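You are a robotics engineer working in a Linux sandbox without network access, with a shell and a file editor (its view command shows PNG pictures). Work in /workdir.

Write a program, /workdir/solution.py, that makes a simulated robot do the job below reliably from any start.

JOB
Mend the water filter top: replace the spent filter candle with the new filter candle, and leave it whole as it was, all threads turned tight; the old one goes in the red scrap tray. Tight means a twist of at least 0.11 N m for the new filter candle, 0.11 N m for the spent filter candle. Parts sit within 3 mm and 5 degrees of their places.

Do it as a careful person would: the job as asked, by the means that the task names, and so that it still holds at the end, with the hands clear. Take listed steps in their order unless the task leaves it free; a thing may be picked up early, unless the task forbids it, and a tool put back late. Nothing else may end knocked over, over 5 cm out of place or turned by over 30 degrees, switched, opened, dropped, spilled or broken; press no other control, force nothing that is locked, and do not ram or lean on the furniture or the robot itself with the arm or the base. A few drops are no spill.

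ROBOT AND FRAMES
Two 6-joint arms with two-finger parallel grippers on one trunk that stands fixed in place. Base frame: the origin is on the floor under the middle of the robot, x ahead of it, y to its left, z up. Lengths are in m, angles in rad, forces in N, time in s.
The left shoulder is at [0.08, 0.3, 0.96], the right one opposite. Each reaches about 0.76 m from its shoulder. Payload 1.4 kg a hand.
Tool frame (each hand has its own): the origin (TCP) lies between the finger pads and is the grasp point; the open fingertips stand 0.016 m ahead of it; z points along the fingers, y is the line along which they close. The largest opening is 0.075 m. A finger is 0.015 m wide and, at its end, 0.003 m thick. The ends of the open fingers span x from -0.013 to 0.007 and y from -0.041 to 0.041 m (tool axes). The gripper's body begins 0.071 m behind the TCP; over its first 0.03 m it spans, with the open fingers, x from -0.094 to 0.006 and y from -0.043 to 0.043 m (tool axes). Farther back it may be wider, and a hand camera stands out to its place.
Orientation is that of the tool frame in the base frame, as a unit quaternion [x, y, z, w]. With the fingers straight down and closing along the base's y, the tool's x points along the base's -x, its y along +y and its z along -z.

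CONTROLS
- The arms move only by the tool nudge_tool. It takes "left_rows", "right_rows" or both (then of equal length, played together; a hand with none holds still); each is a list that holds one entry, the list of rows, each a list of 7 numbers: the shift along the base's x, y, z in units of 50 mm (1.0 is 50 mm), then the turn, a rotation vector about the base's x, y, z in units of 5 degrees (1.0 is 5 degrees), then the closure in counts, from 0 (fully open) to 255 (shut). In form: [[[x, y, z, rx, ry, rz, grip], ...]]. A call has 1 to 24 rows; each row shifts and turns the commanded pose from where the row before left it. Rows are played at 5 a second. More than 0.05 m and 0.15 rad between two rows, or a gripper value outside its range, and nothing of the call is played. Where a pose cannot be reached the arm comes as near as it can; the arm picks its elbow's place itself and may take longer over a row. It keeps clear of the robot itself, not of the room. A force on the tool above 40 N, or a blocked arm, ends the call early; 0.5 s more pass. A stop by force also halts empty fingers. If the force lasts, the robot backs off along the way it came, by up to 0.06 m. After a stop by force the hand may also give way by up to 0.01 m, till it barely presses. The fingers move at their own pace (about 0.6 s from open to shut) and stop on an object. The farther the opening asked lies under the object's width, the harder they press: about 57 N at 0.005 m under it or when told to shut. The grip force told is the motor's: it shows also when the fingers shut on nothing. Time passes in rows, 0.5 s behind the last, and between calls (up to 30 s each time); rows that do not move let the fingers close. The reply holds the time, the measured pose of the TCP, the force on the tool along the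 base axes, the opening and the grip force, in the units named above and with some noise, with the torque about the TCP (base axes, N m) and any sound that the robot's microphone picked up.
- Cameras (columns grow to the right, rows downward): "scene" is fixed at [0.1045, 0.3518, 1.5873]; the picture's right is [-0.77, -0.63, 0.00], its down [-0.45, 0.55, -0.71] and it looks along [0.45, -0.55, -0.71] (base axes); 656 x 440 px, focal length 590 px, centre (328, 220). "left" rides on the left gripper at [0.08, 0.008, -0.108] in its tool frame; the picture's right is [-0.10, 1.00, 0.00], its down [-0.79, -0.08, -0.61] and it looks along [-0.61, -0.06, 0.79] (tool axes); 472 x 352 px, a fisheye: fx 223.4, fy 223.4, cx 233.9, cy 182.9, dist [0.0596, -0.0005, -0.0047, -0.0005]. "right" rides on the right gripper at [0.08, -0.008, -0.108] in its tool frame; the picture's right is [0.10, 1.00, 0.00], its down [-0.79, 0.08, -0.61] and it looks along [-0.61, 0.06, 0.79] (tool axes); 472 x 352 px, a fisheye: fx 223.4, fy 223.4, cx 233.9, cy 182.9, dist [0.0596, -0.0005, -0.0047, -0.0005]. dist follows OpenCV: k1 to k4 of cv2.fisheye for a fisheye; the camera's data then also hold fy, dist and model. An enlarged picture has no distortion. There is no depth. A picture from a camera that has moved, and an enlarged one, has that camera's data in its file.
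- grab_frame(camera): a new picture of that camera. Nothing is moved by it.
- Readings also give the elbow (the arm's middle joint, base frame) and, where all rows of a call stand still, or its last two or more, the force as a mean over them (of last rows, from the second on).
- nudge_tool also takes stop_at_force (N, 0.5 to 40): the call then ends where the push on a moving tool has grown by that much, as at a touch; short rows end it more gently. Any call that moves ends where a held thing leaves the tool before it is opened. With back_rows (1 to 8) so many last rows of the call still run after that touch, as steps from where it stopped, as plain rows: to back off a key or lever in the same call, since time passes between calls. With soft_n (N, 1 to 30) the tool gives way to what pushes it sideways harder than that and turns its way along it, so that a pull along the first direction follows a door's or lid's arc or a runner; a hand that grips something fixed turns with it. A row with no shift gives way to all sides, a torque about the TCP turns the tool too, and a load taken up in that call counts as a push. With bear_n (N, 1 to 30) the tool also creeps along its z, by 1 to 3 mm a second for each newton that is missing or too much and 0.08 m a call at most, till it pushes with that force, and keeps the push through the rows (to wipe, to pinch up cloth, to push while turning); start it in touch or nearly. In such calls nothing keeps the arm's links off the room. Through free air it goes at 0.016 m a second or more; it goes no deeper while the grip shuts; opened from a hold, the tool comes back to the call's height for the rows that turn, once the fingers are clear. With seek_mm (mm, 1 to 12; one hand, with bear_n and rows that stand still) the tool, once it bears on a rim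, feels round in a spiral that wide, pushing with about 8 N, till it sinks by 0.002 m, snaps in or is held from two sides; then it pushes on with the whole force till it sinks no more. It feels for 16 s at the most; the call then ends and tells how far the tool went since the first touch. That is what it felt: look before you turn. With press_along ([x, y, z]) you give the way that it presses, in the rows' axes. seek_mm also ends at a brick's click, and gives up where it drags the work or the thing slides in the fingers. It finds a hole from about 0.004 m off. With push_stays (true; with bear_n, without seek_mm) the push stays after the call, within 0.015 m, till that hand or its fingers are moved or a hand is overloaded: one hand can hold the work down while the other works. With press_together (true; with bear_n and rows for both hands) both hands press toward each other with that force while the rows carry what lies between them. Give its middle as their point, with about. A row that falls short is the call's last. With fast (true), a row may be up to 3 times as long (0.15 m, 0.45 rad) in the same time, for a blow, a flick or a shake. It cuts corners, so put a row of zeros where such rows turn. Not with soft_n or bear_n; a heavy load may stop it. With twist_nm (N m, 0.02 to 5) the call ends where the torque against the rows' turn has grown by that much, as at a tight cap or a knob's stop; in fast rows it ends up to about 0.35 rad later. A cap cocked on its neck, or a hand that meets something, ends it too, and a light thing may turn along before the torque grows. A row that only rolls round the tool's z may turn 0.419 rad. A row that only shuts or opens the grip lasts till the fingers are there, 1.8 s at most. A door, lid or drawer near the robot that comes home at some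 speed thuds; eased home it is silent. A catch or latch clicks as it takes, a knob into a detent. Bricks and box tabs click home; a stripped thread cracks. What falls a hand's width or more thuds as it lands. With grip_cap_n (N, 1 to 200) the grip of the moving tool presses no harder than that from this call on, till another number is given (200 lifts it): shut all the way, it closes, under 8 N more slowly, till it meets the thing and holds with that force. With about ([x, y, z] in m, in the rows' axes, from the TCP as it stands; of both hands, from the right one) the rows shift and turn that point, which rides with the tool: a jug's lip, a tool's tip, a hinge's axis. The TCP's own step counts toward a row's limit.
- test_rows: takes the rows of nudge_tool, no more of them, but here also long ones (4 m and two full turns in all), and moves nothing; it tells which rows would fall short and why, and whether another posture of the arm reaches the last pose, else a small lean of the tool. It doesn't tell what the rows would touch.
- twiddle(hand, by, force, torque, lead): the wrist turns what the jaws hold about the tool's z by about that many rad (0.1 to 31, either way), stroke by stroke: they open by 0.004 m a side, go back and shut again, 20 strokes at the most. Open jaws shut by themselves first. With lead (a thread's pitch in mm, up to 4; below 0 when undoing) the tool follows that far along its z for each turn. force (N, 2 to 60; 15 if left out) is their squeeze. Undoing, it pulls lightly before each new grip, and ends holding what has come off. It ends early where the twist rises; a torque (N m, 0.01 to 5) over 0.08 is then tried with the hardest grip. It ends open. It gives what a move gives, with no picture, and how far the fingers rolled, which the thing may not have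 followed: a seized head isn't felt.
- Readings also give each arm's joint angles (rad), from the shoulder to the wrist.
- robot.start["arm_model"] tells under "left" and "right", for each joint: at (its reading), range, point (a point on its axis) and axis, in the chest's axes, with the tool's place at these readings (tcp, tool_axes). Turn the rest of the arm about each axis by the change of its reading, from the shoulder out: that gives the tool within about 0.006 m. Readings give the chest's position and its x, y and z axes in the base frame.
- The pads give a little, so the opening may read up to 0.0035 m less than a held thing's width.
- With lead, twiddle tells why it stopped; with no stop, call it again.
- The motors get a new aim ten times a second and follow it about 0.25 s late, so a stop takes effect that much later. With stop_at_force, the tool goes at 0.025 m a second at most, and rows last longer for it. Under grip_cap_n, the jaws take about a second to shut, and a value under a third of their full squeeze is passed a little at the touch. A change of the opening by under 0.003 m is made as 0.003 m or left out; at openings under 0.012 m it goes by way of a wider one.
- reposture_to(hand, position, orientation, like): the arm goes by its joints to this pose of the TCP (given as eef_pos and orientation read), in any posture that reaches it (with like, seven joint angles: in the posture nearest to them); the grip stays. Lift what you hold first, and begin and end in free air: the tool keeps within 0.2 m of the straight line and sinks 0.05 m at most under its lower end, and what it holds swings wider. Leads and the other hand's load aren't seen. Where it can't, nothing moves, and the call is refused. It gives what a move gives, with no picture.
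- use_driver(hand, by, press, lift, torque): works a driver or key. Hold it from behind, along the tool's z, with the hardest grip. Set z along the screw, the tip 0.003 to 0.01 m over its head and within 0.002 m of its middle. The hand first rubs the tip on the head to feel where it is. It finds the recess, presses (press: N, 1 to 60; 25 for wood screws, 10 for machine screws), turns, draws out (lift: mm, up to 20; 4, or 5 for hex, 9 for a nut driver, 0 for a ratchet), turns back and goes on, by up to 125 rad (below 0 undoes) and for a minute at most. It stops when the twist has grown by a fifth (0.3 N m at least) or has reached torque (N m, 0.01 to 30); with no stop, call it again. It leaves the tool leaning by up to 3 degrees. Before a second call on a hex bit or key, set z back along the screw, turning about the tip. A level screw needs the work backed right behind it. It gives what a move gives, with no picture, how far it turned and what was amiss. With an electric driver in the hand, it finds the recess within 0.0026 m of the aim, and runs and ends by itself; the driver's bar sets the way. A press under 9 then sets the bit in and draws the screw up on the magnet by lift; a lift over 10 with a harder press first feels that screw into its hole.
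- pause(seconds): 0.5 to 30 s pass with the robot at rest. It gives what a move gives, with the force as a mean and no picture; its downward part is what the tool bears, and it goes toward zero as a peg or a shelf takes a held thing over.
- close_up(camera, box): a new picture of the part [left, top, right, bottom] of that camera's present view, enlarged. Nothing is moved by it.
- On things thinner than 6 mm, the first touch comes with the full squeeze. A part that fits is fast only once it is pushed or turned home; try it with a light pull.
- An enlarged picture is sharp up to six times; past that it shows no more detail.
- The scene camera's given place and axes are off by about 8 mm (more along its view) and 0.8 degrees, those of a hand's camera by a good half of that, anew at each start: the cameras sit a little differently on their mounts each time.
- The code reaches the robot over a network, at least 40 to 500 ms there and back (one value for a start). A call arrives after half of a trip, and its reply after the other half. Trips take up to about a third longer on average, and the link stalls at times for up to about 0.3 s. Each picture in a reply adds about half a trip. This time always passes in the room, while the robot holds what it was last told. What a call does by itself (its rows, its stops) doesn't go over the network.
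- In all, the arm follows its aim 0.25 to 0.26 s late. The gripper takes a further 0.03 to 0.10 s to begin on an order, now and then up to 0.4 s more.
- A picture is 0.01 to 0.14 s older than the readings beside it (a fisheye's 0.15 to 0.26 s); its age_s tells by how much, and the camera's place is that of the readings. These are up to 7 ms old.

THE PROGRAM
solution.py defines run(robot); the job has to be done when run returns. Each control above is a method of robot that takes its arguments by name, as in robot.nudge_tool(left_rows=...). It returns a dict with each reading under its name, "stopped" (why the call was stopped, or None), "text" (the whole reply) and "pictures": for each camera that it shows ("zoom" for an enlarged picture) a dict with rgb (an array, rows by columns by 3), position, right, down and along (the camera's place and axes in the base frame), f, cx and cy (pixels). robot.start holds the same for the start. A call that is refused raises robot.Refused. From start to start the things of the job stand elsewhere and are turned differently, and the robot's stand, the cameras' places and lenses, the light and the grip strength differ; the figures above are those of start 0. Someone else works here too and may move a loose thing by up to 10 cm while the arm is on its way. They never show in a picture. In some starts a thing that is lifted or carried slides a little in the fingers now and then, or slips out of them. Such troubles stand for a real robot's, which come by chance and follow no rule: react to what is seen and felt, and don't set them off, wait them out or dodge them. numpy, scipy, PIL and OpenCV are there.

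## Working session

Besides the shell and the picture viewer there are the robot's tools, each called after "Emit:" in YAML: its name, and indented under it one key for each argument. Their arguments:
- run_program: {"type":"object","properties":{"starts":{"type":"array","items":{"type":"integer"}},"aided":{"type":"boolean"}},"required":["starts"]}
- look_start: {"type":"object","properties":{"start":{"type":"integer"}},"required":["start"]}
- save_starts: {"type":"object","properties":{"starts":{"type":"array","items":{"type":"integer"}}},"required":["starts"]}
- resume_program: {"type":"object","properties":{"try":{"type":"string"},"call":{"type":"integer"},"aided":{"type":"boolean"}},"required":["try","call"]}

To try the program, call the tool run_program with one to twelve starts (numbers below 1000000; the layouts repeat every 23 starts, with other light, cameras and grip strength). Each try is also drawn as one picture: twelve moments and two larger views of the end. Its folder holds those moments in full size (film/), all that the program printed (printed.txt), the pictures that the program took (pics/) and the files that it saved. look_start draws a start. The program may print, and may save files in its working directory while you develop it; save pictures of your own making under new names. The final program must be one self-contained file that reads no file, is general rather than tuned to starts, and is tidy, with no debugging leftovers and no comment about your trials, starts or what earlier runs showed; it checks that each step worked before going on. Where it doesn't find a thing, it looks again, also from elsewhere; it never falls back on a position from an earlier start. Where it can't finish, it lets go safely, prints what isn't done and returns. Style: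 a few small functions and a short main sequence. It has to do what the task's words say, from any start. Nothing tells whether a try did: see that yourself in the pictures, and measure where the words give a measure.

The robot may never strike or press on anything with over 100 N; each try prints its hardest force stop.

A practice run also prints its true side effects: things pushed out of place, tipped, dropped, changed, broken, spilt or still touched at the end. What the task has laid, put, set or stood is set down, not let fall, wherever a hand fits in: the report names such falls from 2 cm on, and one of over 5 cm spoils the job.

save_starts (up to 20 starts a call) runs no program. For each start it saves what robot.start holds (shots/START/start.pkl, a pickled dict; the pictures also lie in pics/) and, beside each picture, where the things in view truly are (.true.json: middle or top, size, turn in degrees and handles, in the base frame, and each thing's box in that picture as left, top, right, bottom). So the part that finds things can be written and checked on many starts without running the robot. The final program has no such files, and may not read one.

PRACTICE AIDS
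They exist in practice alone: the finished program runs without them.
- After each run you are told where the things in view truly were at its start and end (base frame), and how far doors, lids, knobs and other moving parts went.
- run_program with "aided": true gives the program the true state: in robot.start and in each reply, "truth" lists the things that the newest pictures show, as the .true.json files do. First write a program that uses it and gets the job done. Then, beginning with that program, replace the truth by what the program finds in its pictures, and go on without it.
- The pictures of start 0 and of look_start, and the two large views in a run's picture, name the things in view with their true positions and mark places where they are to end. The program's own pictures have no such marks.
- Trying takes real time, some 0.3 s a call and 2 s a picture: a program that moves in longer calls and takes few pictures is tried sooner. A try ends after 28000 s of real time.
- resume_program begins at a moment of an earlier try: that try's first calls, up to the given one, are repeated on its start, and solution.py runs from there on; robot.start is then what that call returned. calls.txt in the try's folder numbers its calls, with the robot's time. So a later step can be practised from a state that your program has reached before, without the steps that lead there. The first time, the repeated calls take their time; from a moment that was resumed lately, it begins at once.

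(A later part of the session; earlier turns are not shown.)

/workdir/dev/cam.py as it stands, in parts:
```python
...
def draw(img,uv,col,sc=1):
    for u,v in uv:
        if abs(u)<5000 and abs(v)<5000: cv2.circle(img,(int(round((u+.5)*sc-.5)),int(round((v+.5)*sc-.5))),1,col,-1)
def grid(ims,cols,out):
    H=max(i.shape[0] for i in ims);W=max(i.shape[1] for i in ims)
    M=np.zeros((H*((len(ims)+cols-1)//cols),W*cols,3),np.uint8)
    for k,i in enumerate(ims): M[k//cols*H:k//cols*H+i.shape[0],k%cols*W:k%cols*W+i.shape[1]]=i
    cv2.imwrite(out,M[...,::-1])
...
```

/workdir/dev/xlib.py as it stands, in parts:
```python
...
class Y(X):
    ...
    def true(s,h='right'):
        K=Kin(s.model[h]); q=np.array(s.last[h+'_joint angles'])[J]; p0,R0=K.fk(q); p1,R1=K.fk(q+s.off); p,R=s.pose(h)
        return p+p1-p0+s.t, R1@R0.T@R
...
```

View /workdir/tmp/a.png

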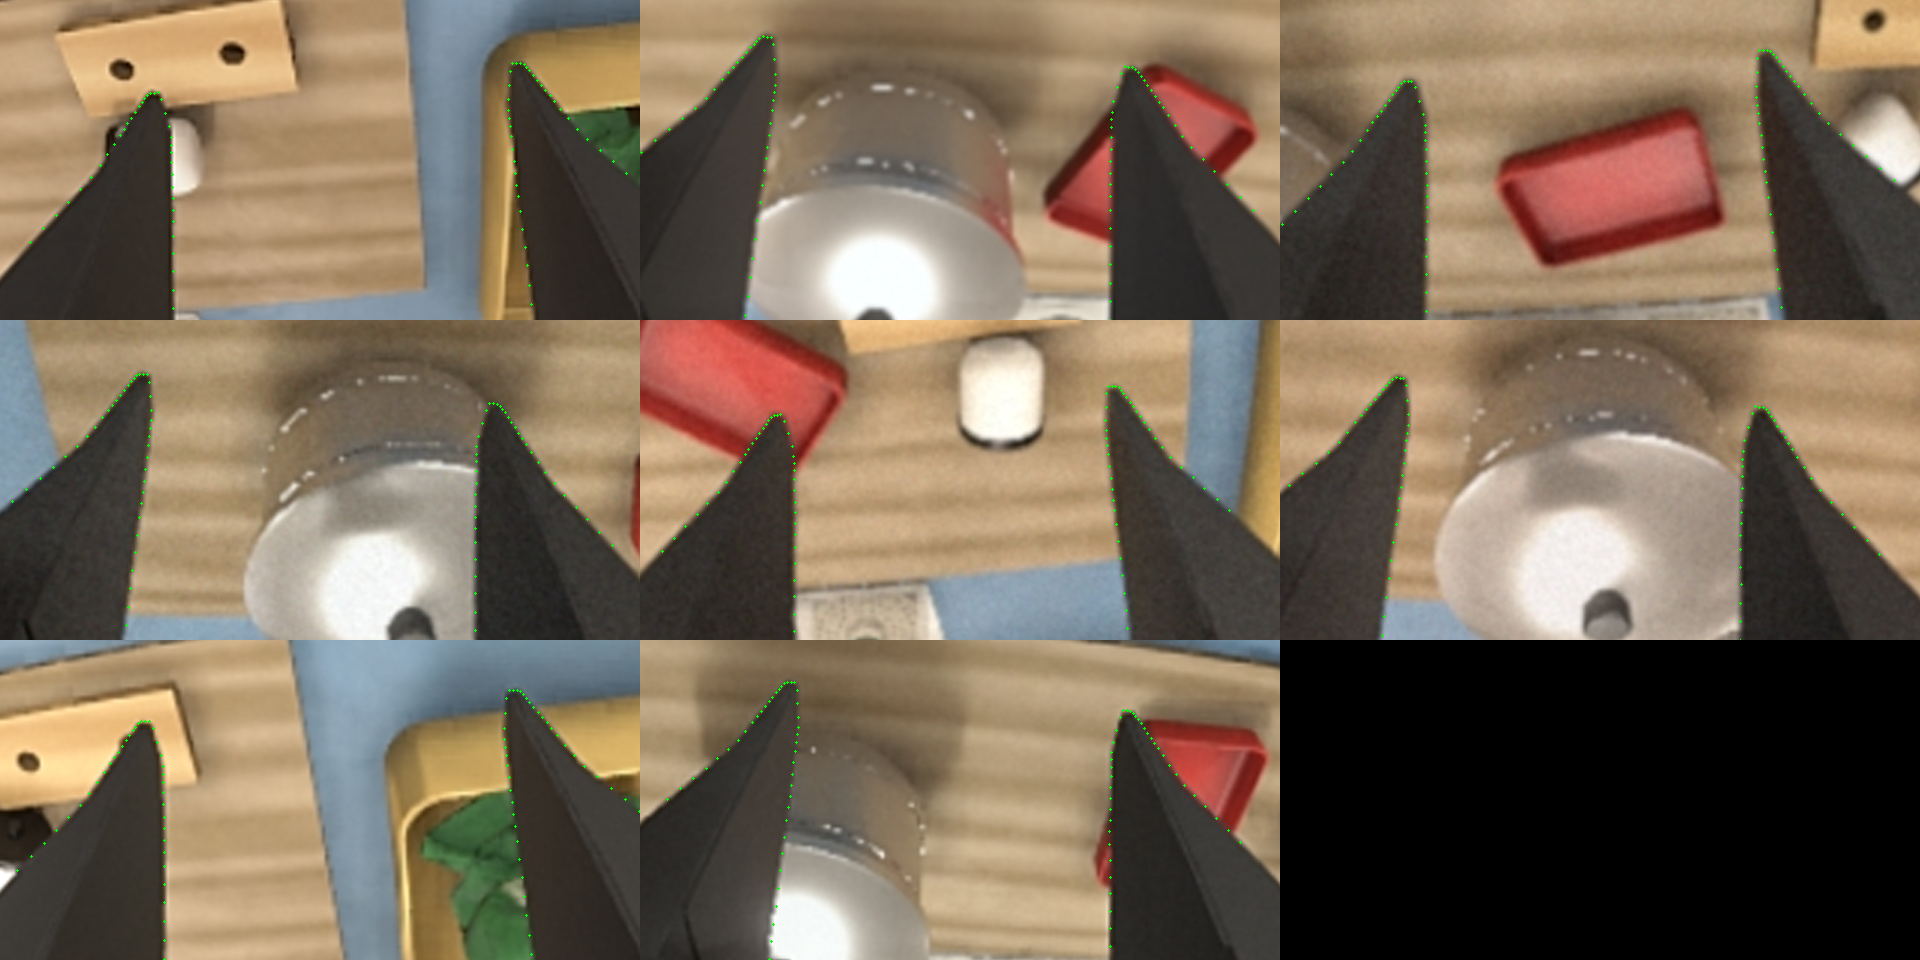

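```bash
cd /workdir; mkdir -p src; cat > src/a_geom.py <<'EOF'
import cv2
import numpy as np
from scipy.linalg import block_diag
from scipy.ndimage import map_coordinates
from scipy.optimize import least_squares
from scipy.spatial.transform import Rotation

DEG = np.pi / 180
UP = np.array([0.0, 0.0, 1.0])


class Trouble(Exception):
    """A step did not work."""


# ---------------------------------------------------------------- poses (4 x 4)

def pose(at=(0, 0, 0), turn=(0, 0, 0)):
    T = np.eye(4)
    T[:3, :3] = cv2.Rodrigues(np.array(turn, float))[0]
    T[:3, 3] = at
    return T


def turn_of(T):
    return Rotation.from_matrix(T[:3, :3]).as_rotvec()


def inv(T):
    return np.linalg.inv(T)


def apply(T, points):
    return np.asarray(points) @ T[:3, :3].T + T[:3, 3]


def norm(v):
    return np.linalg.norm(v, axis=-1)


def unit(v):
    return v / (norm(v)[..., None] + 1e-12)


def step(A, B):
    """Shift and turn, in the outer axes, that lead from pose A to pose B."""
    return np.r_[B[:3, 3] - A[:3, 3], turn_of(B @ inv(A))]


def stepped(T, by):
    """T shifted and turned about its own origin, in the outer axes."""
    out = pose(turn=np.r_[by, 0, 0, 0][3:6]) @ T
    out[:3, 3] = T[:3, 3] + by[:3]
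    return out


def raised(T, height):
    return stepped(T, height * UP)


def pointing(at, heading, lean=0.0):
    """Fingers down with the camera behind them, then leant forward along the heading."""
    return pose(at, heading * UP) @ pose(turn=(0, np.pi - lean, 0))


EOF
cat > src/b_arm.py <<'EOF'
# ---------------------------------------------------------------- arms

JOINTS = [0, 1, 3, 4, 5, 6]
OPEN = 0.075


class Arm:
    """One arm, moved in the frame of the work board (origin in the middle of its top)."""

    def __init__(self, robot, side, readings):
        self.robot, self.side, self.readings = robot, side, readings
        model = robot.start["arm_model"][side]
        chest = np.array(robot.start["chest position"])
        self.rest = np.array(model["at"])[JOINTS]
        self.range = np.array(model["range"])[JOINTS]
        self.pivots = np.array(model["point"])[JOINTS] + chest
        self.axes = unit(np.array(model["axis"])[JOINTS])
        tool = Rotation.from_matrix(np.transpose(model["tool_axes"])).as_rotvec()
        self.tool = pose(model["tcp"] + chest, tool)
        self.errors = np.zeros(9)  # six joint offsets, then the shift from base to board
        self.doubt = np.diag(np.r_[np.array([4, 0.7, 0.7, 4, 3, 4]) * DEG, 0.2, 0.2, 0.02] ** 2)
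        self.mount = self.told_mount(robot.start["pictures"][side])
        self.mount[:3, 3] = 0.08, 0.008 if side == "left" else -0.008, -0.108
        self.command = self.read_pose()
        self.trim = np.zeros(6)  # added to the command against friction and sag
        self.grip = 0.0

    def read(self, name):
        return np.array(self.readings[f"{self.side}_{name}"])

    def read_pose(self):
        return pose(self.read("eef_pos"), Rotation.from_quat(self.read("orientation")).as_rotvec())

    def told_mount(self, picture):
        axes = np.transpose([picture["right"], picture["down"], picture["along"]])
        return inv(self.read_pose()) @ pose(picture["position"], Rotation.from_matrix(axes).as_rotvec())

    def joints(self):
        return self.read("joint angles")[JOINTS]

    def gap(self):
        return float(self.read("finger_gap"))

    def chain(self, q):
        """Tool pose and Jacobian at the joint angles q."""
        T, axes, pivots = np.eye(4), [], []
        for axis, pivot, angle in zip(self.axes, self.pivots, q - self.rest):
            axes.append(T[:3, :3] @ axis)
            pivots.append(apply(T, pivot))
            joint = pose(turn=axis * angle)
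            joint[:3, 3] = pivot - apply(joint, pivot)
            T = T @ joint
        T = T @ self.tool
        return T, np.c_[np.cross(axes, T[:3, 3] - pivots), axes].T

    def where(self, errors=None):
        """The tool's pose: the reading with the calibration applied."""
        errors = self.errors if errors is None else errors
        q = self.joints()
        return pose(errors[6:]) @ self.chain(q + errors[:6])[0] @ inv(self.chain(q)[0]) @ self.read_pose()

    def solve(self, goal, q=None):
        """Joint readings that put the tool at the goal, and the room left to their limits."""
        q = self.joints() if q is None else q
        goal = pose(-self.errors[6:]) @ goal
        low, high = self.range.T.copy()
        low[2] = 0.3  # the elbow is straight a little below this
        for _ in range(40):
            T, jacobian = self.chain(q + self.errors[:6])
            miss = step(T, goal)
            if norm(miss) < 1e-4:
                return q, min((q - low).min(), (high - q).min())
            change = np.linalg.solve(jacobian.T @ jacobian + 1e-5 * np.eye(6), jacobian.T @ miss)
            q = np.clip(q + change * min(1, 0.4 / abs(change).max()), low, high)
        return q, -norm(miss * [5, 5, 5, 1, 1, 1])

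    def room(self, *goals):
        """The least room to the joint limits over these poses; below zero if one is out of reach."""
        return min(self.solve(goal, self.rest)[1] for goal in goals)

    def heading(self, point):
        """Direction from the shoulder to a point."""
        x, y = (point[:2] - self.errors[6:8]) - self.pivots[0][:2]
        return np.arctan2(y, x)

    def aims(self, goals, pace):
        """Commanded poses, one a row, along straight lines through the goals."""
        here, q, aims = self.where(), self.joints(), []
        lead = step(self.read_pose(), self.command)
        for goal in goals:
            way = step(here, goal)
            count = int(np.ceil(max(norm(way[:3]) / 0.04, norm(way[3:]) / 0.12) / pace + 1e-6))
            for part in np.arange(1, count + 1) / count:
                q = self.solve(stepped(here, way * part), q)[0]
                aims.append(stepped(self.chain(q)[0], lead + (self.trim - lead) * part))
            here, lead = goal, self.trim
        return aims

    def rows(self, aims):
        rows = []
        for before, aim in zip([self.command] + aims, aims):
            way = step(before, aim)
            rows.append([*map(float, way / np.repeat([0.05, 5 * DEG], 3)), self.grip])
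        return rows

    def call(self, control, **arguments):
        reply = getattr(self.robot, control)(**arguments)
        self.readings.update(reply)
        return reply

    def play(self, aims, **options):
        """Play commanded poses; returns why they were cut short, or None."""
        for first in range(0, len(aims), 24):
            batch = aims[first:first + 24]
            stopped = self.call("nudge_tool", **{f"{self.side}_rows": [self.rows(batch)]}, **options)["stopped"]
            if stopped:
                self.catch_up([self.command] + batch if "row's line" in stopped else None)
                return stopped
            self.command = batch[-1]

    def catch_up(self, line=None):
        """Take over the commanded pose that the robot has kept after an early end."""
        self.command = self.read_pose()
        if line:
            line = [stepped(A, step(A, B) * part) for A, B in zip(line, line[1:]) for part in np.linspace(0, 1, 30)]
            self.command = min(line, key=lambda T: norm(step(T, self.command) * [1, 1, 1, 0.1, 0.1, 0.1]))

    def move(self, *goals, pace=1.0, within=None, **options):
        """Go through the goals; with `within` (m), correct till the readings are that close."""
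        stopped = self.play(self.aims(goals, pace), **options)
        for _ in range(4 if within else 0):
            miss = step(self.where(), goals[-1])
            if stopped or (norm(miss[:3]) < within and norm(miss[3:]) < 8 * within):
                break
            limit = np.repeat([0.012, 0.04], 3)
            self.trim = np.clip(self.trim + 0.85 * miss, -limit, limit)
            stopped = self.play(self.aims(goals[-1:], pace), **options)
        return stopped

    def jaws(self, opening, **options):
        self.grip = float(np.clip(255 * (1 - opening / OPEN), 0, 255))
        self.play([self.command], **options)
        return self.gap()

    def look(self):
        picture = self.robot.grab_frame(camera=self.side)["pictures"][self.side]
        return View(picture, self.where() @ self.mount)


EOF
cat > src/c_vision.py <<'EOF'
# ---------------------------------------------------------------- pictures

class View:
    """A hand camera's picture with the camera's pose."""

    def __init__(self, picture, camera):
        self.camera = camera
        self.rgb = np.asarray(picture["rgb"])
        self.focus, self.centre = picture["f"], np.array([picture["cx"], picture["cy"]])
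        self.lens = np.poly1d([c for k in picture["dist"][::-1] for c in (k, 0)] + [1, 0])
        rgb = cv2.GaussianBlur(self.rgb.astype(np.float32), (0, 0), 0.6)
        red, green, blue = np.log(rgb + 12).transpose(2, 0, 1)
        # brightness, blue against yellow and green against red; light and shade change only the first
        self.colours = np.dstack([rgb.mean(2) / 200, blue - (red + green) / 2, green - red])
        self.usable = np.ones(self.rgb.shape[:2], np.uint8)
        v, u = np.indices(self.usable.shape)
        self.usable[np.hypot(u - self.centre[0], v - self.centre[1]) > 1.1 * self.focus] = 0
        self.usable[[0, 1, -2, -1]] = self.usable[:, [0, 1, -2, -1]] = 0

    def pixels(self, points):
        """Project points given in the camera's frame."""
        off_axis = norm(points[..., :2])[..., None] + 1e-12
        angle = np.minimum(np.arctan2(off_axis, points[..., 2:]), 1.6)
        return self.centre + self.focus * self.lens(angle) * points[..., :2] / off_axis

    def rays(self, pixels):
        """Directions, in the board's frame, that pixels look along."""
        flat = (np.asarray(pixels, float) - self.centre) / self.focus
        angles = np.linspace(0, 1.6, 400)
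        angle = np.interp(norm(flat), self.lens(angles), angles)[..., None]
        return np.concatenate([np.sin(angle) * unit(flat), np.cos(angle)], -1) @ self.camera[:3, :3].T

    def on_level(self, pixels, height):
        rays = self.rays(pixels)
        return self.camera[:3, 3] + rays * ((height - self.camera[2, 3]) / np.minimum(rays[..., 2:], -0.05))

    def sample(self, pixels):
        where = [pixels[..., 1], pixels[..., 0]]
        return np.stack([map_coordinates(c, where, order=1, mode="nearest") for c in self.colours.transpose(2, 0, 1)], -1)

    def sees(self, pixels):
        return map_coordinates(self.usable, [pixels[..., 1], pixels[..., 0]], order=0) > 0

    def across(self, points, along):
        """Pixels of edge points (camera's frame) and the picture's directions across the edge."""
        pixels = self.pixels(points)
        along = unit(self.pixels(points + 1e-4 * along) - pixels)
        return pixels, along[..., ::-1] * [1, -1]

    def edges(self, pixels, across, contrast, reach):
        """The strongest step of the expected kind within `reach` pixels of each point."""
        offsets = np.arange(-reach - 1.5, reach + 1.6, 0.5)
        colours = self.sample(pixels[:, None] + offsets[:, None] * across[:, None])
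        strength = strength_of(colours[:, 4:] - colours[:, :-4], contrast[:, None])
        offsets, index = offsets[2:-2], np.arange(len(pixels))
        best = np.argmax((strength * (1 - 0.4 * (offsets / reach) ** 2))[:, 1:-1], 1) + 1
        left, peak, right = (strength[index, best + k] for k in (-1, 0, 1))
        shift = offsets[best] + np.clip(0.25 * (left - right) / np.minimum(left - 2 * peak + right, -1e-6), -0.7, 0.7)
        found = pixels + shift[:, None] * across
        return found, (peak > 0.05) & (abs(shift) <= reach) & self.sees(found)


BRIGHTER, BLUER, ANY = (1, 0, 0), (0, 1, 0), (0, 0, 0)


def strength_of(change, contrast):
    """How far a change of colour goes the expected way; its plain size where none is expected."""
    return np.where(contrast.any(-1), (change * contrast).sum(-1), norm(change))


def polyline(corners, contrast, count):
    """Edge samples, each a row of place, direction and the contrast from its left to its right."""
    parts = (np.arange(count)[:, None] + 0.5) / count
    return np.vstack([np.c_[a + parts * (b - a), np.tile(np.r_[unit(b - a), contrast], (count, 1))]
                      for a, b in zip(corners, corners[1:])])


def fit(view, outline, place, doubt, reaches):
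    """Pull an outline onto the picture's edges.

    place(x) is the thing's pose in the camera's frame, where x has the mean zero and the
    covariance `doubt`; outline(eye) gives its edge samples as seen from a point of its frame.
    Returns x, its covariance and the share of the outline that lies on edges.
    """
    x, prior, share = np.zeros(len(doubt)), np.linalg.cholesky(inv(doubt)).T, 0.0
    for reach in reaches:
        T = place(x)
        samples = outline(inv(T)[:3, 3])
        pixels, across = view.across(apply(T, samples[:, :3]), samples[:, 3:6] @ T[:3, :3].T)
        found, good = view.edges(pixels, across, samples[:, 6:], reach)
        if good.sum() < 8:
            return x, doubt, 0.0
        slack = max(0.5, reach / 5)

        def misses(x):
            return ((view.pixels(apply(place(x), samples[good, :3])) - found[good]) * across[good]).sum(1)

        def cost(x):
            miss = misses(x) / slack
            return np.r_[np.sign(miss) * np.sqrt(np.log1p(miss ** 2)), prior @ x]

        result = least_squares(cost, x, x_scale=np.sqrt(np.diag(doubt)), max_nfev=12)
        x = result.x
        share = (abs(misses(x)) < 1).sum() / max(view.sees(pixels).sum(), 30)
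    return x, inv(result.jac.T @ result.jac), share


# ---------------------------------------------------------------- calibration

FINGER_Z = np.array([16.3, 12.3, 6.3, 0.3, -9.7, -19.7, -29.7]) / 1000
FINGER_BACK_X = np.array([-4.7, -8.3, -13.8, -18.6, -24.8, -31.6, -37.9]) / 1000
FINGER_THICK = np.array([2.6, 3.4, 4.4, 5.5, 7.2, 11.2, 15.4]) / 1000
FINGER_FRONT_X = 0.0063
BOARD = np.array([0.34, 0.88, 0.012])


def finger_corners(gap):
    """Both fingers' outlines in the tool's frame, as the hand's camera sees them."""
    inner = np.c_[FINGER_BACK_X, np.full(7, gap / 2), FINGER_Z]
    outer = np.c_[np.full(7, FINGER_FRONT_X), gap / 2 + FINGER_THICK, FINGER_Z]
    finger = np.vstack([inner[::-1], [FINGER_FRONT_X, gap / 2, FINGER_Z[0]], outer])
    return finger, finger[::-1] * [1, -1, 1]


def hide_hand(view, arm):
    """Mark the pixels that the hand itself covers."""
    for finger in finger_corners(arm.gap()):
        side = np.sign(finger[0, 1])
        root = [[FINGER_FRONT_X, side * (arm.gap() / 2 + 0.036), -0.071], [-0.065, side * arm.gap() / 2, -0.071]]
        corners = np.vstack([finger, root[::int(side)]])
        pixels = view.pixels(apply(inv(arm.mount), corners)).round().astype(np.int32)
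        cv2.fillPoly(view.usable, [pixels], 0)
        cv2.polylines(view.usable, [pixels], True, 0, 6)
    body = np.linspace([-0.06, -0.08, -0.06], [-0.06, 0.08, -0.06], 9)
    pixels = np.vstack([view.pixels(apply(inv(arm.mount), body)), [[420, 270], [420, 360], [50, 360], [50, 270]]])
    cv2.fillPoly(view.usable, [pixels.round().astype(np.int32)], 0)
    return view


def calibrate_mount(arm, view):
    """Find the camera's place on the hand from where it shows the fingers."""
    samples = np.vstack([polyline(finger, BRIGHTER, 3) for finger in finger_corners(arm.gap())])
    x, _, share = fit(view, lambda eye: samples, lambda x: inv(pose(x) @ arm.mount),
                      np.eye(3) * 0.005 ** 2, (16, 10, 6, 3, 2))
    if share > 0.7:
        arm.mount = pose(x) @ arm.mount
    return share > 0.7


def board_outline(eye):
    corners = np.array([[1, 1, 0], [-1, 1, 0], [-1, -1, 0], [1, -1, 0], [1, 1, 0]]) * BOARD / 2
    sides = []
    for a, b in zip(corners, corners[1:]):
        drop = BOARD[2] * UP * ((eye - (a + b) / 2) @ (a + b) > 0)
        sides.append(polyline([b - drop, a - drop], BLUER, 40))
    return np.vstack(sides)


def find_board(arm, view):
    """Rough calibration: try many places of the board against the blue top around it."""
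    rng = np.random.default_rng(0)
    samples = board_outline(UP)[::2]
    outward = np.cross(UP, samples[:, 3:6])
    camera = arm.where(np.zeros(9)) @ arm.mount
    mean = np.r_[arm.pivots[0][0] + 0.43, 0, TABLE_HEIGHT + BOARD[2], 0, 0, 0]
    spread = np.array([0.1, 0.15, 0.004, 0.05, 0.05, 0.06])
    for width in (0.04, 0.03, 0.025, 0.02, 0.015, 0.012):
        tries = mean + spread * rng.standard_normal((2500, 6))
        turns = Rotation.from_rotvec(tries[:, 3:]).as_matrix() @ camera[:3, :3]
        inside, outside = (view.pixels((samples[:, :3] + k * width * outward + tries[:, None, :3] - camera[:3, 3]) @ turns)
                           for k in (-1, 1))
        change = np.clip(view.sample(outside) - view.sample(inside), -0.5, 0.5)[..., 1]
        best = tries[np.argsort(-(change * view.sees(inside) * view.sees(outside)).sum(1))[:40]]
        mean, spread = best.mean(0), best.std(0) * 1.2
    goal = stepped(camera, np.r_[-mean[:3], mean[3:]]) @ inv(arm.mount)
    arm.errors[3:6] = np.linalg.solve(arm.chain(arm.joints())[1][3:, 3:], mean[3:])
    arm.errors[6:] += step(arm.where(), goal)[:3]


def calibrate_joints(arm, view, reaches):
    """Improve the joint offsets and the board's place from the board's edges."""
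    play = np.diag(np.repeat([0.0015, 0.25 * DEG], 3) ** 2)
    x, doubt, share = fit(view, board_outline, lambda x: inv(stepped(arm.where(arm.errors + x[:9]), x[9:]) @ arm.mount),
                          block_diag(arm.doubt, play), reaches)
    if share > 0.4:
        arm.errors, arm.doubt = arm.errors + x[:9], doubt[:9, :9]
    return share


TABLE_HEIGHT = 0.735
EOF
cat > dev/t1.py <<'EOF'
import sys,json,pickle,time,glob
exec(''.join(open(f).read() for f in ['src/a_geom.py','src/b_arm.py','src/c_vision.py']))
sys.path.insert(0,'dev'); from cam import draw,grid
class R: pass
ims=[]
for i in range(12):
    s=pickle.load(open(f'shots/{i}/start.pkl','rb')); r=R(); r.start=s
    T={t['name']:t for k in ['scene','left','right'] for t in json.load(open(f'shots/{i}/pics/000_{k}.true.json'))['things']}
    b=np.array(T['filter work board']['centre']) if 'filter work board' in T else np.array([.497,-.06,.748])
    for h in ['left','right']:
        t=time.time(); a=Arm(r,h,dict(s)); v=View(s['pictures'][h],None)
        ok=calibrate_mount(a,v); hide_hand(v,a); find_board(a,v); e=a.errors.copy(); sh=calibrate_joints(a,v,(14,8,4,2,2))
        print(i,h,ok,'%.2f'%sh,(e[:6]/DEG).round(1),(a.errors[:6]/DEG).round(1),'tcp err',((a.where()[:3,3]+b-[0,0,.001]-a.read_pose()[:3,3])*1000).round(1),'%.1fs'%(time.time()-t))
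        im=v.rgb.copy(); im[v.usable==0]//=2; C=a.where()@a.mount; draw(im,v.pixels(apply(inv(C),board_outline(C[:3,3])[:,:3])),(0,255,0)); ims.append(im)
grid(ims[12:],4,'tmp/a.png')
EOF
python3 dev/t1.py
```

```text
0 left True 0.82 [ 0.   0.   0.  -2.3 -0.9 -2.4] [-0.1  0.   0.  -3.1 -0.9 -2.3] tcp err [-4.2 -1.   1.9] 1.6s
0 right True 0.92 [ 0.   0.   0.  -2.5 -0.1  2. ] [-0.7 -0.1 -0.1 -4.   2.   2.5] tcp err [-4.7  4.4  3.1] 1.5s
1 left True 0.86 [0.  0.  0.  2.3 1.5 2.6] [ 0.2 -0.  -0.   1.6  1.   2.4] tcp err [-0.2 -6.4  4.4] 1.7s
1 right True 0.93 [ 0.   0.   0.   1.  -1.3  4.7] [-0.2 -0.  -0.   0.6 -0.8  5. ] tcp err [-2.3  1.1  2.1] 1.5s
2 left True 0.78 [ 0.   0.   0.  -3.  -1.4 -3.3] [-0.   0.   0.  -4.  -2.1 -3.3] tcp err [-3.1  1.   1.2] 1.6s
2 right True 0.91 [ 0.   0.   0.   0.4 -2.2  0.7] [-0.1  0.   0.   0.6 -2.6  0.8] tcp err [-2.5  1.2  3.3] 1.4s
3 left True 0.81 [ 0.   0.   0.   1.8 -1.7 -3.1] [-0.1 -0.  -0.   6.4  1.1 -2.5] tcp err [ 7.2  9.3 34. ] 1.7s
3 right True 0.94 [ 0.   0.   0.  -1.7 -0.6 -1.2] [-0.2 -0.  -0.  -2.  -0.5 -1.1] tcp err [-3.   3.7  3.6] 1.4s
4 left True 0.84 [ 0.   0.   0.   0.3 -2.3  2. ] [-0.3 -0.1 -0.1  3.5 -1.6  2.5] tcp err [ 5.1  1.8 35. ] 1.6s
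4 right True 0.94 [ 0.   0.   0.  -3.1 -1.3 -0.7] [-0.3 -0.  -0.  -3.7 -0.8 -0.5] tcp err [-3.3  2.2  3. ] 1.1s
5 left True 0.78 [ 0.   0.   0.  -1.   1.8 -4.1] [-0.3  0.   0.  -1.9  2.5 -3.8] tcp err [-4.2  1.5 -1.1] 1.8s
5 right True 0.92 [ 0.   0.   0.  -1.8 -0.9 -1.4] [-0.4 -0.  -0.  -2.5 -0.4 -1. ] tcp err [-1.5 -1.7  1. ] 1.5s
6 left True 0.79 [ 0.   0.   0.  -0.9 -3.6 -3.1] [-0.5 -0.1 -0.1  3.   0.9 -2.2] tcp err [ 8.6  7.7 44.1] 1.4s
6 right True 0.94 [ 0.   0.   0.  -0.4 -0.  -1.6] [-0.3 -0.  -0.  -0.7  0.8 -1.3] tcp err [-2.2 -1.7  2.3] 1.0s
7 left True 0.74 [ 0.   0.   0.  -1.3 -0.8 -3.4] [-0.4  0.   0.  -2.5 -3.3 -2.9] tcp err [-4.9 20.5 -5.1] 1.2s
7 right True 0.92 [ 0.   0.   0.   2.7 -1.1  0.2] [-0.1  0.   0.   4.1 -1.   0.3] tcp err [1.2 5.6 3. ] 1.0s
8 left True 0.79 [ 0.   0.   0.   2.1 -2.1 -1.4] [-0.1 -0.   0.   7.6 -1.8 -1.1] tcp err [18.   8.9 36.4] 1.2s
8 right True 0.93 [ 0.   0.   0.   1.8  0.4 -2.9] [-0.3 -0.  -0.   1.3  0.8 -2.5] tcp err [-2.2  3.2  3.1] 1.0s
9 left True 0.82 [ 0.   0.   0.   1.   1.1 -3.4] [ 0.1  0.   0.   1.7  1.2 -3.5] tcp err [-3.8  0.5  3.9] 1.1s
9 right True 0.88 [ 0.   0.   0.   1.  -1.3  2.1] [-0.3 -0.  -0.   0.4 -0.8  2.5] tcp err [-2.7 -1.7  1.6] 1.2s
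10 left True 0.72 [ 0.   0.   0.   0.8 -0.6 -1.9] [ 0.1  0.   0.   1.6 -0.3 -1.9] tcp err [-3.4  1.4  2.6] 1.0s
10 right True 0.97 [ 0.   0.   0.  -0.7  1.1  1.3] [-0.3 -0.  -0.  -2.1  0.1  1.7] tcp err [-7.5 -6.2 -2.1] 0.9s
11 left True 0.72 [ 0.   0.   0.   1.6 -1.8  1.8] [-0.6 -0.  -0.  -0.1 -2.5  2.4] tcp err [-6.2 13.4 -7.5] 1.2s
11 right True 0.89 [ 0.   0.   0.   1.   0.7 -1.6] [-0.3 -0.  -0.   0.6  1.  -1.3] tcp err [ 1.1 -0.1  4.3] 1.3s
```

View /workdir/tmp/a.png

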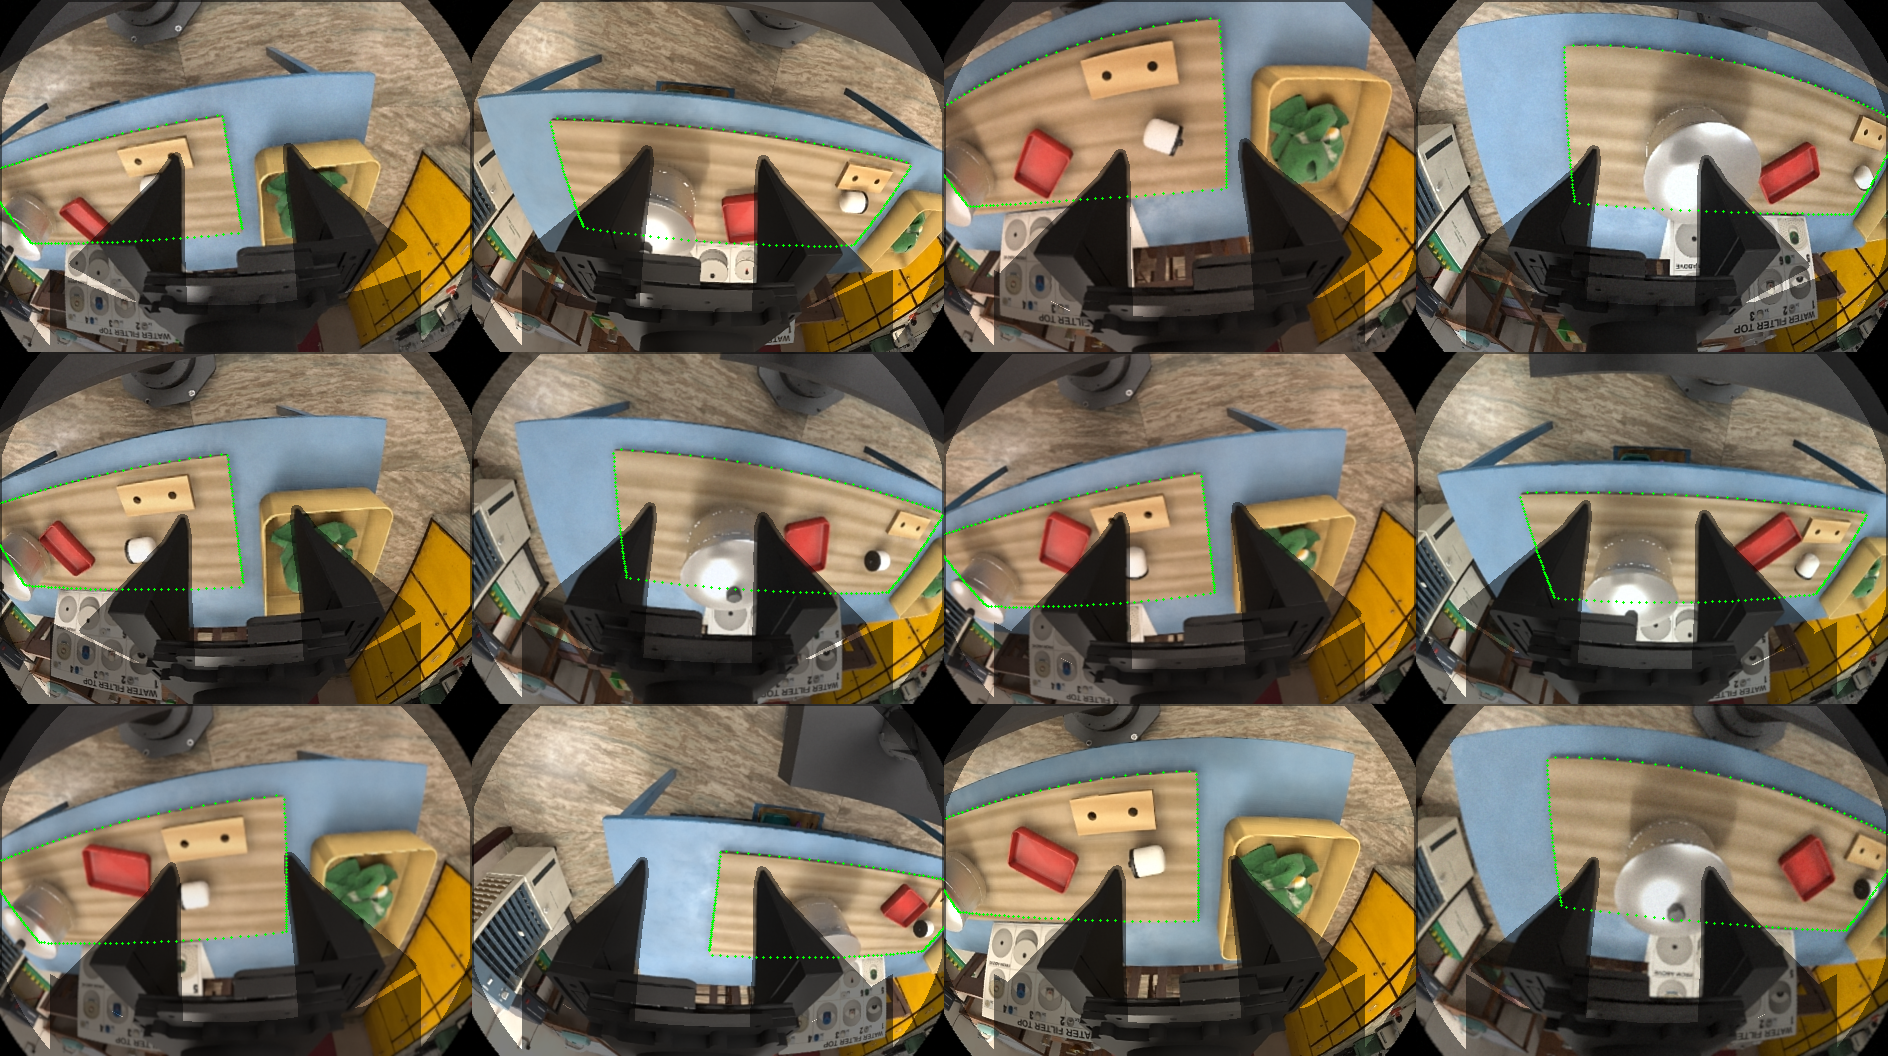

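```bash
cd /workdir; cat > dev/t2.py <<'EOF'
import sys,json,pickle,time,glob
exec(''.join(open(f).read() for f in ['src/a_geom.py','src/b_arm.py','src/c_vision.py']))
np.set_printoptions(precision=2,suppress=True,linewidth=170)
class R: pass
log=pickle.load(open('runs/004_start0/log.pkl','rb')); s=log[0][1]; r=R(); r.start=s; rd=dict(s); h='right'
a=Arm(r,h,rd); D=[]
for tag,rep in log:
    rd.update(rep)
    if h in rep.get('pictures',{}):
        v=View(rep['pictures'][h],None)
        if not D: calibrate_mount(a,v); print(a.mount[:3,3]*1000); hide_hand(v,a); find_board(a,v); calibrate_joints(a,v,(14,8,4,2,2))
        m=a.mount.copy(); calibrate_mount(a,v); dm=(a.mount-m)[:3,3]*1000; a.mount=m
        hide_hand(v,a); W=a.where()
        x,cov,sh=fit(v,board_outline,lambda x:inv(stepped(W,x)@a.mount),np.diag([.015]*3+[.03]*3)**2,(10,6,4,2,2))
        T=pose([.547,-.11,.747])@stepped(W,x); d=step(a.read_pose(),T)
        print('%.2f'%sh,dm,d[:3]*1000,d[3:]/DEG,np.sqrt(np.diag(cov))*[1e3,1e3,1e3,57,57,57])
        D.append((a.joints(),d,cov))
for lam in [0,.5,1]:
  for s23 in [.001,.02]:
    def res(z,wh=True):
        out=[]
        for q,d,cov in D:
            Jq=a.chain(q)[1].copy(); Jq[:3,3:]*=lam
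            e=d-Jq@z[:6]-np.r_[z[6:9],0,0,0]
            out.append(np.linalg.solve(np.linalg.cholesky(cov+np.diag([.0015]*3+[.004]*3)**2),e) if wh else e*[1e3,1e3,1e3,57,57,57])
        return np.array(out)
    f=least_squares(lambda z:np.r_[res(z).ravel(),z[1:3]/s23],np.zeros(9),x_scale=.01,loss='soft_l1')
    print(lam,s23,'%.1f'%f.cost,f.x[:6]/DEG,f.x[6:]*1000)
    if s23==.02 and lam!=.5: print(res(f.x,False).T.round(1))
EOF
python3 dev/t2.py
```

```text
[  74.98   -3.89 -106.41]
0.92 [0. 0. 0.] [-4.86  4.84  3.27] [-1.5  -4.37 -3.27] [0.98 3.66 1.41 0.25 0.13 0.13]
0.89 [-0.03 -0.03  0.04] [-1.08  0.34  2.57] [-1.45 -3.69 -2.8 ] [0.72 2.13 1.41 0.16 0.17 0.06]
0.88 [ 0.01 -0.05  0.2 ] [ 0.94 -2.29  1.41] [-1.22 -3.34 -2.89] [0.69 3.27 2.01 0.26 0.17 0.05]
0.78 [ 0.08 -0.06  0.22] [-1.27  1.5   8.93] [ 0.05 -3.21 -3.14] [1.6  9.21 6.3  0.53 0.75 0.61]
0.81 [-0.   -0.06  0.1 ] [-2.11  1.48  7.11] [-0.6  -3.4  -3.28] [2.07 9.56 6.38 0.57 0.72 0.61]
0.85 [-0.03 -0.01  0.14] [-5.65  0.45  4.55] [-0.15 -4.31 -3.22] [7.13 1.45 3.28 0.09 1.45 0.06]
0.85 [-0.09 -0.05  0.23] [0.51 0.4  5.39] [-1.59 -2.73 -2.95] [1.13 1.67 0.47 0.19 0.19 0.13]
0.58 [-0.01 -0.03  0.3 ] [-3.52  6.39  2.38] [-0.06 -4.08 -3.55] [10.94 12.85  6.72  0.69  0.57  0.93]
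0.96 [-0.1  -0.07 -0.11] [-2.25  1.22  1.42] [-0.7  -4.18 -2.85] [0.28 2.48 0.68 0.14 0.1  0.07]
0.71 [-0.04  0.01  0.06] [-3.64  7.98  5.37] [ 0.14 -3.96 -2.94] [1.23 8.35 4.32 0.33 0.58 0.09]
0.78 [-0.06 -0.01 -0.03] [  1.3  -10.51   1.69] [-0.69 -3.23 -2.67] [1.4  7.79 4.31 0.5  0.63 0.11]
0.99 [-0.03 -0.01  0.02] [-3.78 -0.61  9.57] [-2.4  -2.47 -2.92] [0.38 1.26 2.96 0.09 0.33 0.09]
0.84 [ 0.08  0.01 -0.03] [-6.41 -2.7  10.11] [ 1.43 -3.71 -3.02] [2.28 5.68 4.24 0.26 0.49 0.4 ]
0 0.001 34.4 [ 0.34 -0.01 -0.02 -3.53  1.38  3.21] [-1.58 -2.99  4.73]
0 0.02 31.4 [ 0.43 -0.09 -1.28 -2.23  1.42  3.3 ] [-6.75 -3.55 -1.5 ]
[[ -2.3   1.5   3.    0.5  -0.1  -3.4   2.8   0.3  -1.5  -2.5   1.7  -4.4  -2.8]
 [  6.3   1.3  -1.5   1.9   1.7   0.3   1.    4.7   0.6   6.2 -10.5   3.6  -1.3]
 [ -0.1  -1.   -2.3   2.8   1.9  -0.6   0.3  -2.4  -2.    1.5  -2.7   6.    2.6]
 [ -0.5   0.    0.3   0.   -0.    0.4  -0.4  -0.8  -0.4  -0.2   0.    0.4   0.1]
 [ -0.7  -0.1   0.2   0.3   0.1  -0.6   0.7  -0.2  -0.3  -0.1   0.6   0.2  -0.1]
 [ -0.4   0.1   0.    0.   -0.1  -0.1   0.1  -0.5   0.   -0.1   0.2  -0.   -0.1]]
0.5 0.001 26.6 [ 0.39 -0.   -0.   -3.55  1.43  3.28] [-8.92 -2.14  4.63]
0.5 0.02 26.4 [ 0.43 -0.03 -0.32 -3.21  1.44  3.32] [-9.55 -2.45  3.05]
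1 0.001 26.7 [ 0.45 -0.01  0.   -3.47  1.49  3.35] [-15.79  -1.29   4.68]
1 0.02 26.4 [ 0.48 -0.27  0.19 -3.4   1.48  3.38] [-14.84  -1.59   3.81]
[[-3.4  0.3  2.2  0.4 -1.1 -2.4 -0.2 -1.7 -0.8  0.6  0.3 -0.8 -2.6]
 [ 4.8  0.9 -2.   1.4  1.2  0.3  2.5 -0.  -2.   5.  -9.7  5.4 -1.8]
 [ 1.8  0.3 -1.   0.5  0.8 -2.1 -0.1 -2.6 -0.3  1.1 -1.9  6.9 -1.9]
 [-0.4  0.1  0.3  0.   0.   0.5 -0.4 -0.7 -0.3 -0.1  0.1  0.4  0.1]
 [-0.8 -0.2  0.1  0.2  0.  -0.7  0.6 -0.3 -0.4 -0.2  0.5  0.1 -0.2]
 [-0.4  0.1  0.   0.1 -0.1 -0.1  0.2 -0.5  0.1 -0.   0.2 -0.  -0.1]]
```

```bash
cd /workdir; cat > dev/rec.py <<'EOF'

# ---- development recorder
import pickle as _pk, time as _tm
np.set_printoptions(precision=4, suppress=True, linewidth=170)
class Rec:
    def __init__(s, robot):
        s._r=robot; s.start=robot.start; s.Refused=robot.Refused; s.log=[('start',{},robot.start,0)]; s.truth={}; s.t0=_tm.time(); s._note(robot.start)
    def _note(s,rep):
        for t in rep.get('truth') or []: s.truth[t['name']]=t
    def __getattr__(s,name):
        def call(**kw):
            rep=getattr(s._r,name)(**kw); s._note(rep); s.log.append((name,kw,rep,_tm.time()-s.t0)); return rep
        return call
    def save(s,extra=None):
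        _pk.dump(s.log,open('log.pkl','wb')); _pk.dump(extra,open('extra.pkl','wb'))
EOF
cat > dev/e4.py <<'EOF'
def run(robot):
    robot=Rec(robot); extra={'views':[]}
    try: main(robot,extra)
    finally: robot.save(extra)
def main(robot,extra):
    rd=dict(robot.start); L,R=[Arm(robot,h,rd) for h in ('left','right')]
    B=np.array(robot.truth['filter work board']['centre'])-[0,0,.001]
    def tp(n): return np.array(robot.truth[n]['centre'])-B
    def sh(tag,a=R):
        print(len(robot.log)-1,tag,rd['time_s'],a.where()[:3,3],'F',a.read('contact_force'),a.gap(),(rd['stopped'] or '')[:40])
    def look(a,tag):
        v=a.look(); extra['views'].append((len(robot.log)-1,tag,a.side,v.camera,a.mount,a.gap())); return v
    def zoom(a,P,size,tag):
        C=a.where()@a.mount; u,v=View(robot.start['pictures'][a.side],C).pixels(apply(inv(C),P)); h=size*.75
        robot.close_up(camera=a.side,box=[int(max(0,u-size)),int(max(0,v-h)),int(min(471,u+size)),int(min(351,v+h))]); extra['views'].append((len(robot.log)-1,tag,'zoom'+a.side,C,a.mount,a.gap()))
    for a,s in ((L,1),(R,-1)):
        v=View(robot.start['pictures'][a.side],None); calibrate_mount(a,v); find_board(a,hide_hand(v,a))
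        for k,(p,hd,ln) in enumerate([((-.16,.12*s,.27),0,8),((-.08,.33*s,.24),60*s,0),((-.08,.33*s,.24),-60*s,0)]):
            G=pointing(p,hd*DEG,ln*DEG); G=stepped(G,np.r_[0,0,0,0,-10*DEG*(k>0),0]); a.move(G); v=hide_hand(look(a,'cal'),a)
            print(a.side,'%.2f'%calibrate_joints(a,v,(14,8,4,2,2)),(a.errors[:6]/DEG).round(1),a.errors[6:]+B)
    extra['errors']=(L.errors,R.errors)
    L.move(pointing((-.1,.15,.2),-65*DEG,30*DEG),pointing((-.06,.1,.16),-70*DEG,55*DEG))
    c=tp('filter chamber')*[1,1,0]
    def at(p,lean,pad): return pointing(p,R.heading(p),lean*DEG)@pose(-np.array(pad))
    for name,z,pad,lean,op,lift,park,drop in [('lid',.158,(-.003,0,.008),25,.05,.05,(-.08,-.56,-.012),.117),('dish',.117,(-.001,0,.011),20,.075,.045,(-.09,-.37,0),.105),('cage',.094,(-.003,0,.008),25,.05,.135,(.08,-.38,0),.01)]:
        G=at(c+z*UP,lean,pad); print(name,'room',R.room(G,raised(G,lift)))
        R.move(raised(G,.08)); look(R,name+' high'); R.move(raised(G,.035),within=.001); look(R,name+' hover'); zoom(R,c+z*UP,60,name); zoom(L,c+z*UP,45,name)
        R.jaws(op); R.move(G,pace=.3,within=.0015); sh('at'); look(R,name+' at')
        R.jaws(0,grip_cap_n=35); sh('shut'); R.move(raised(G,lift),pace=.4,within=.003); sh('up'); look(R,name+' up'); zoom(L,c+(z+lift-.03)*UP,70,name+' up')
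        P=at(np.array(park)+(z-drop)*UP,lean,pad); print('room',R.room(P,stepped(P,(z+lift-P[2,3])*UP)))
        H=P.copy(); H[2,3]=raised(G,lift)[2,3]
        R.move(H,raised(P,.015),pace=.7,within=.003); sh('over'); R.move(raised(P,-.012),pace=.1,stop_at_force=5); sh('down'); print(P[:3,3])
        R.jaws(op); R.move(raised(R.where(),.05),pace=.6); look(R,name+' parked'); R.jaws(OPEN); R.move(H)
    R.move(at(c+.16*UP,15,(0,0,0))); look(R,'candle'); zoom(R,c+.04*UP,60,'candle')
    robot.close_up(camera='scene',box=[300,120,560,300])
    for n,t in robot.truth.items():
        if 'size' in t and 'centre' in t and n[:4] in('cham','stra','carb','cand','spen','filt'): print(n,tp(n),t['size'],t['yaw'],t['tilt'])
EOF
cat src/a_geom.py src/b_arm.py src/c_vision.py dev/rec.py dev/e4.py > solution.py
```

```text
(no output)
```

Emit:
run_program:
  starts: [0]
  aided: true

```text
start 0: the program crashed; ended at 1 s after 1 calls; force stops 0; side effects: none; picture: runs/006_start0/film.png
truly, at the start (base frame, m): chamber lid middle [0.547, -0.31, 0.889], turned -90.0 degrees; new filter candle middle [0.505, 0.145, 0.774], turned 13.0 degrees; red scrap tray top [0.532, -0.123, 0.751], turned 66.0 degrees; filter chamber middle [0.547, -0.31, 0.808], turned -90.0 degrees; scrap tray middle [0.532, -0.123, 0.762], turned -24.0 degrees; filter work board middle [0.547, -0.11, 0.748], turned -90.0 degrees
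truly, at the end (base frame, m): chamber lid middle [0.547, -0.31, 0.889], turned -90.0 degrees; new filter candle middle [0.505, 0.145, 0.774], turned 13.0 degrees; red scrap tray top [0.532, -0.123, 0.751], turned 66.0 degrees; filter chamber middle [0.547, -0.31, 0.808], turned -90.0 degrees; scrap tray middle [0.532, -0.123, 0.762], turned -24.0 degrees; filter work board middle [0.547, -0.11, 0.748], turned -90.0 degrees
Traceback (most recent call last):
  File "solution.py", line 422, in run
    try: main(robot,extra)
         ~~~~^^^^^^^^^^^^^
  File "solution.py", line 438, in main
    G=pointing(p,hd*DEG,ln*DEG); G=stepped(G,np.r_[0,0,0,0,-10*DEG*(k>0),0]); a.move(G); v=hide_hand(look(a,'cal'),a)
                                                                              ~~~~~~^^^
  File "solution.py", line 195, in move
    stopped = self.play(self.aims(goals, pace), **options)
  File "solution.py", line 180, in play
    stopped = self.call("nudge_tool", **{f"{self.side}_rows": [self.rows(batch)]}, **options)["stopped"]
              ~~~~~~~~~^^^^^^^^^^^^^^^^^^^^^^^^^^^^^^^^^^^^^^^^^^^^^^^^^^^^^^^^^^^^^^^^^^^^^^
  File "solution.py", line 172, in call
    reply = getattr(self.robot, control)(**arguments)
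  File "solution.py", line 416, in call
    rep=getattr(s._r,name)(**kw); s._note(rep); s.log.append((name,kw,rep,_tm.time()-s.t0)); return rep
Refused: row 7 steps farther than a row can; nothing moved
```

```bash
cd /workdir; d=$(ls -d runs/* | tail -1); head -20 $d/printed.txt; cat > dev/tm.py <<'EOF'
import pickle,sys,collections
log=pickle.load(open(sys.argv[1]+'/log.pkl','rb')); T=collections.Counter(); N=collections.Counter()
for a,b in zip(log,log[1:]): T[b[0]]+=b[3]-a[3]; N[b[0]]+=1
print(log[-1][3],{k:(N[k],round(T[k],1)) for k in T})
EOF
python3 dev/tm.py $d
```

```text
Traceback (most recent call last):
  File "solution.py", line 422, in run
    try: main(robot,extra)
         ~~~~^^^^^^^^^^^^^
  File "solution.py", line 438, in main
    G=pointing(p,hd*DEG,ln*DEG); G=stepped(G,np.r_[0,0,0,0,-10*DEG*(k>0),0]); a.move(G); v=hide_hand(look(a,'cal'),a)
                                                                              ~~~~~~^^^
  File "solution.py", line 195, in move
    stopped = self.play(self.aims(goals, pace), **options)
  File "solution.py", line 180, in play
    stopped = self.call("nudge_tool", **{f"{self.side}_rows": [self.rows(batch)]}, **options)["stopped"]
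              ~~~~~~~~~^^^^^^^^^^^^^^^^^^^^^^^^^^^^^^^^^^^^^^^^^^^^^^^^^^^^^^^^^^^^^^^^^^^^^^
  File "solution.py", line 172, in call
    reply = getattr(self.robot, control)(**arguments)
  File "solution.py", line 416, in call
    rep=getattr(s._r,name)(**kw); s._note(rep); s.log.append((name,kw,rep,_tm.time()-s.t0)); return rep
0 {}
```

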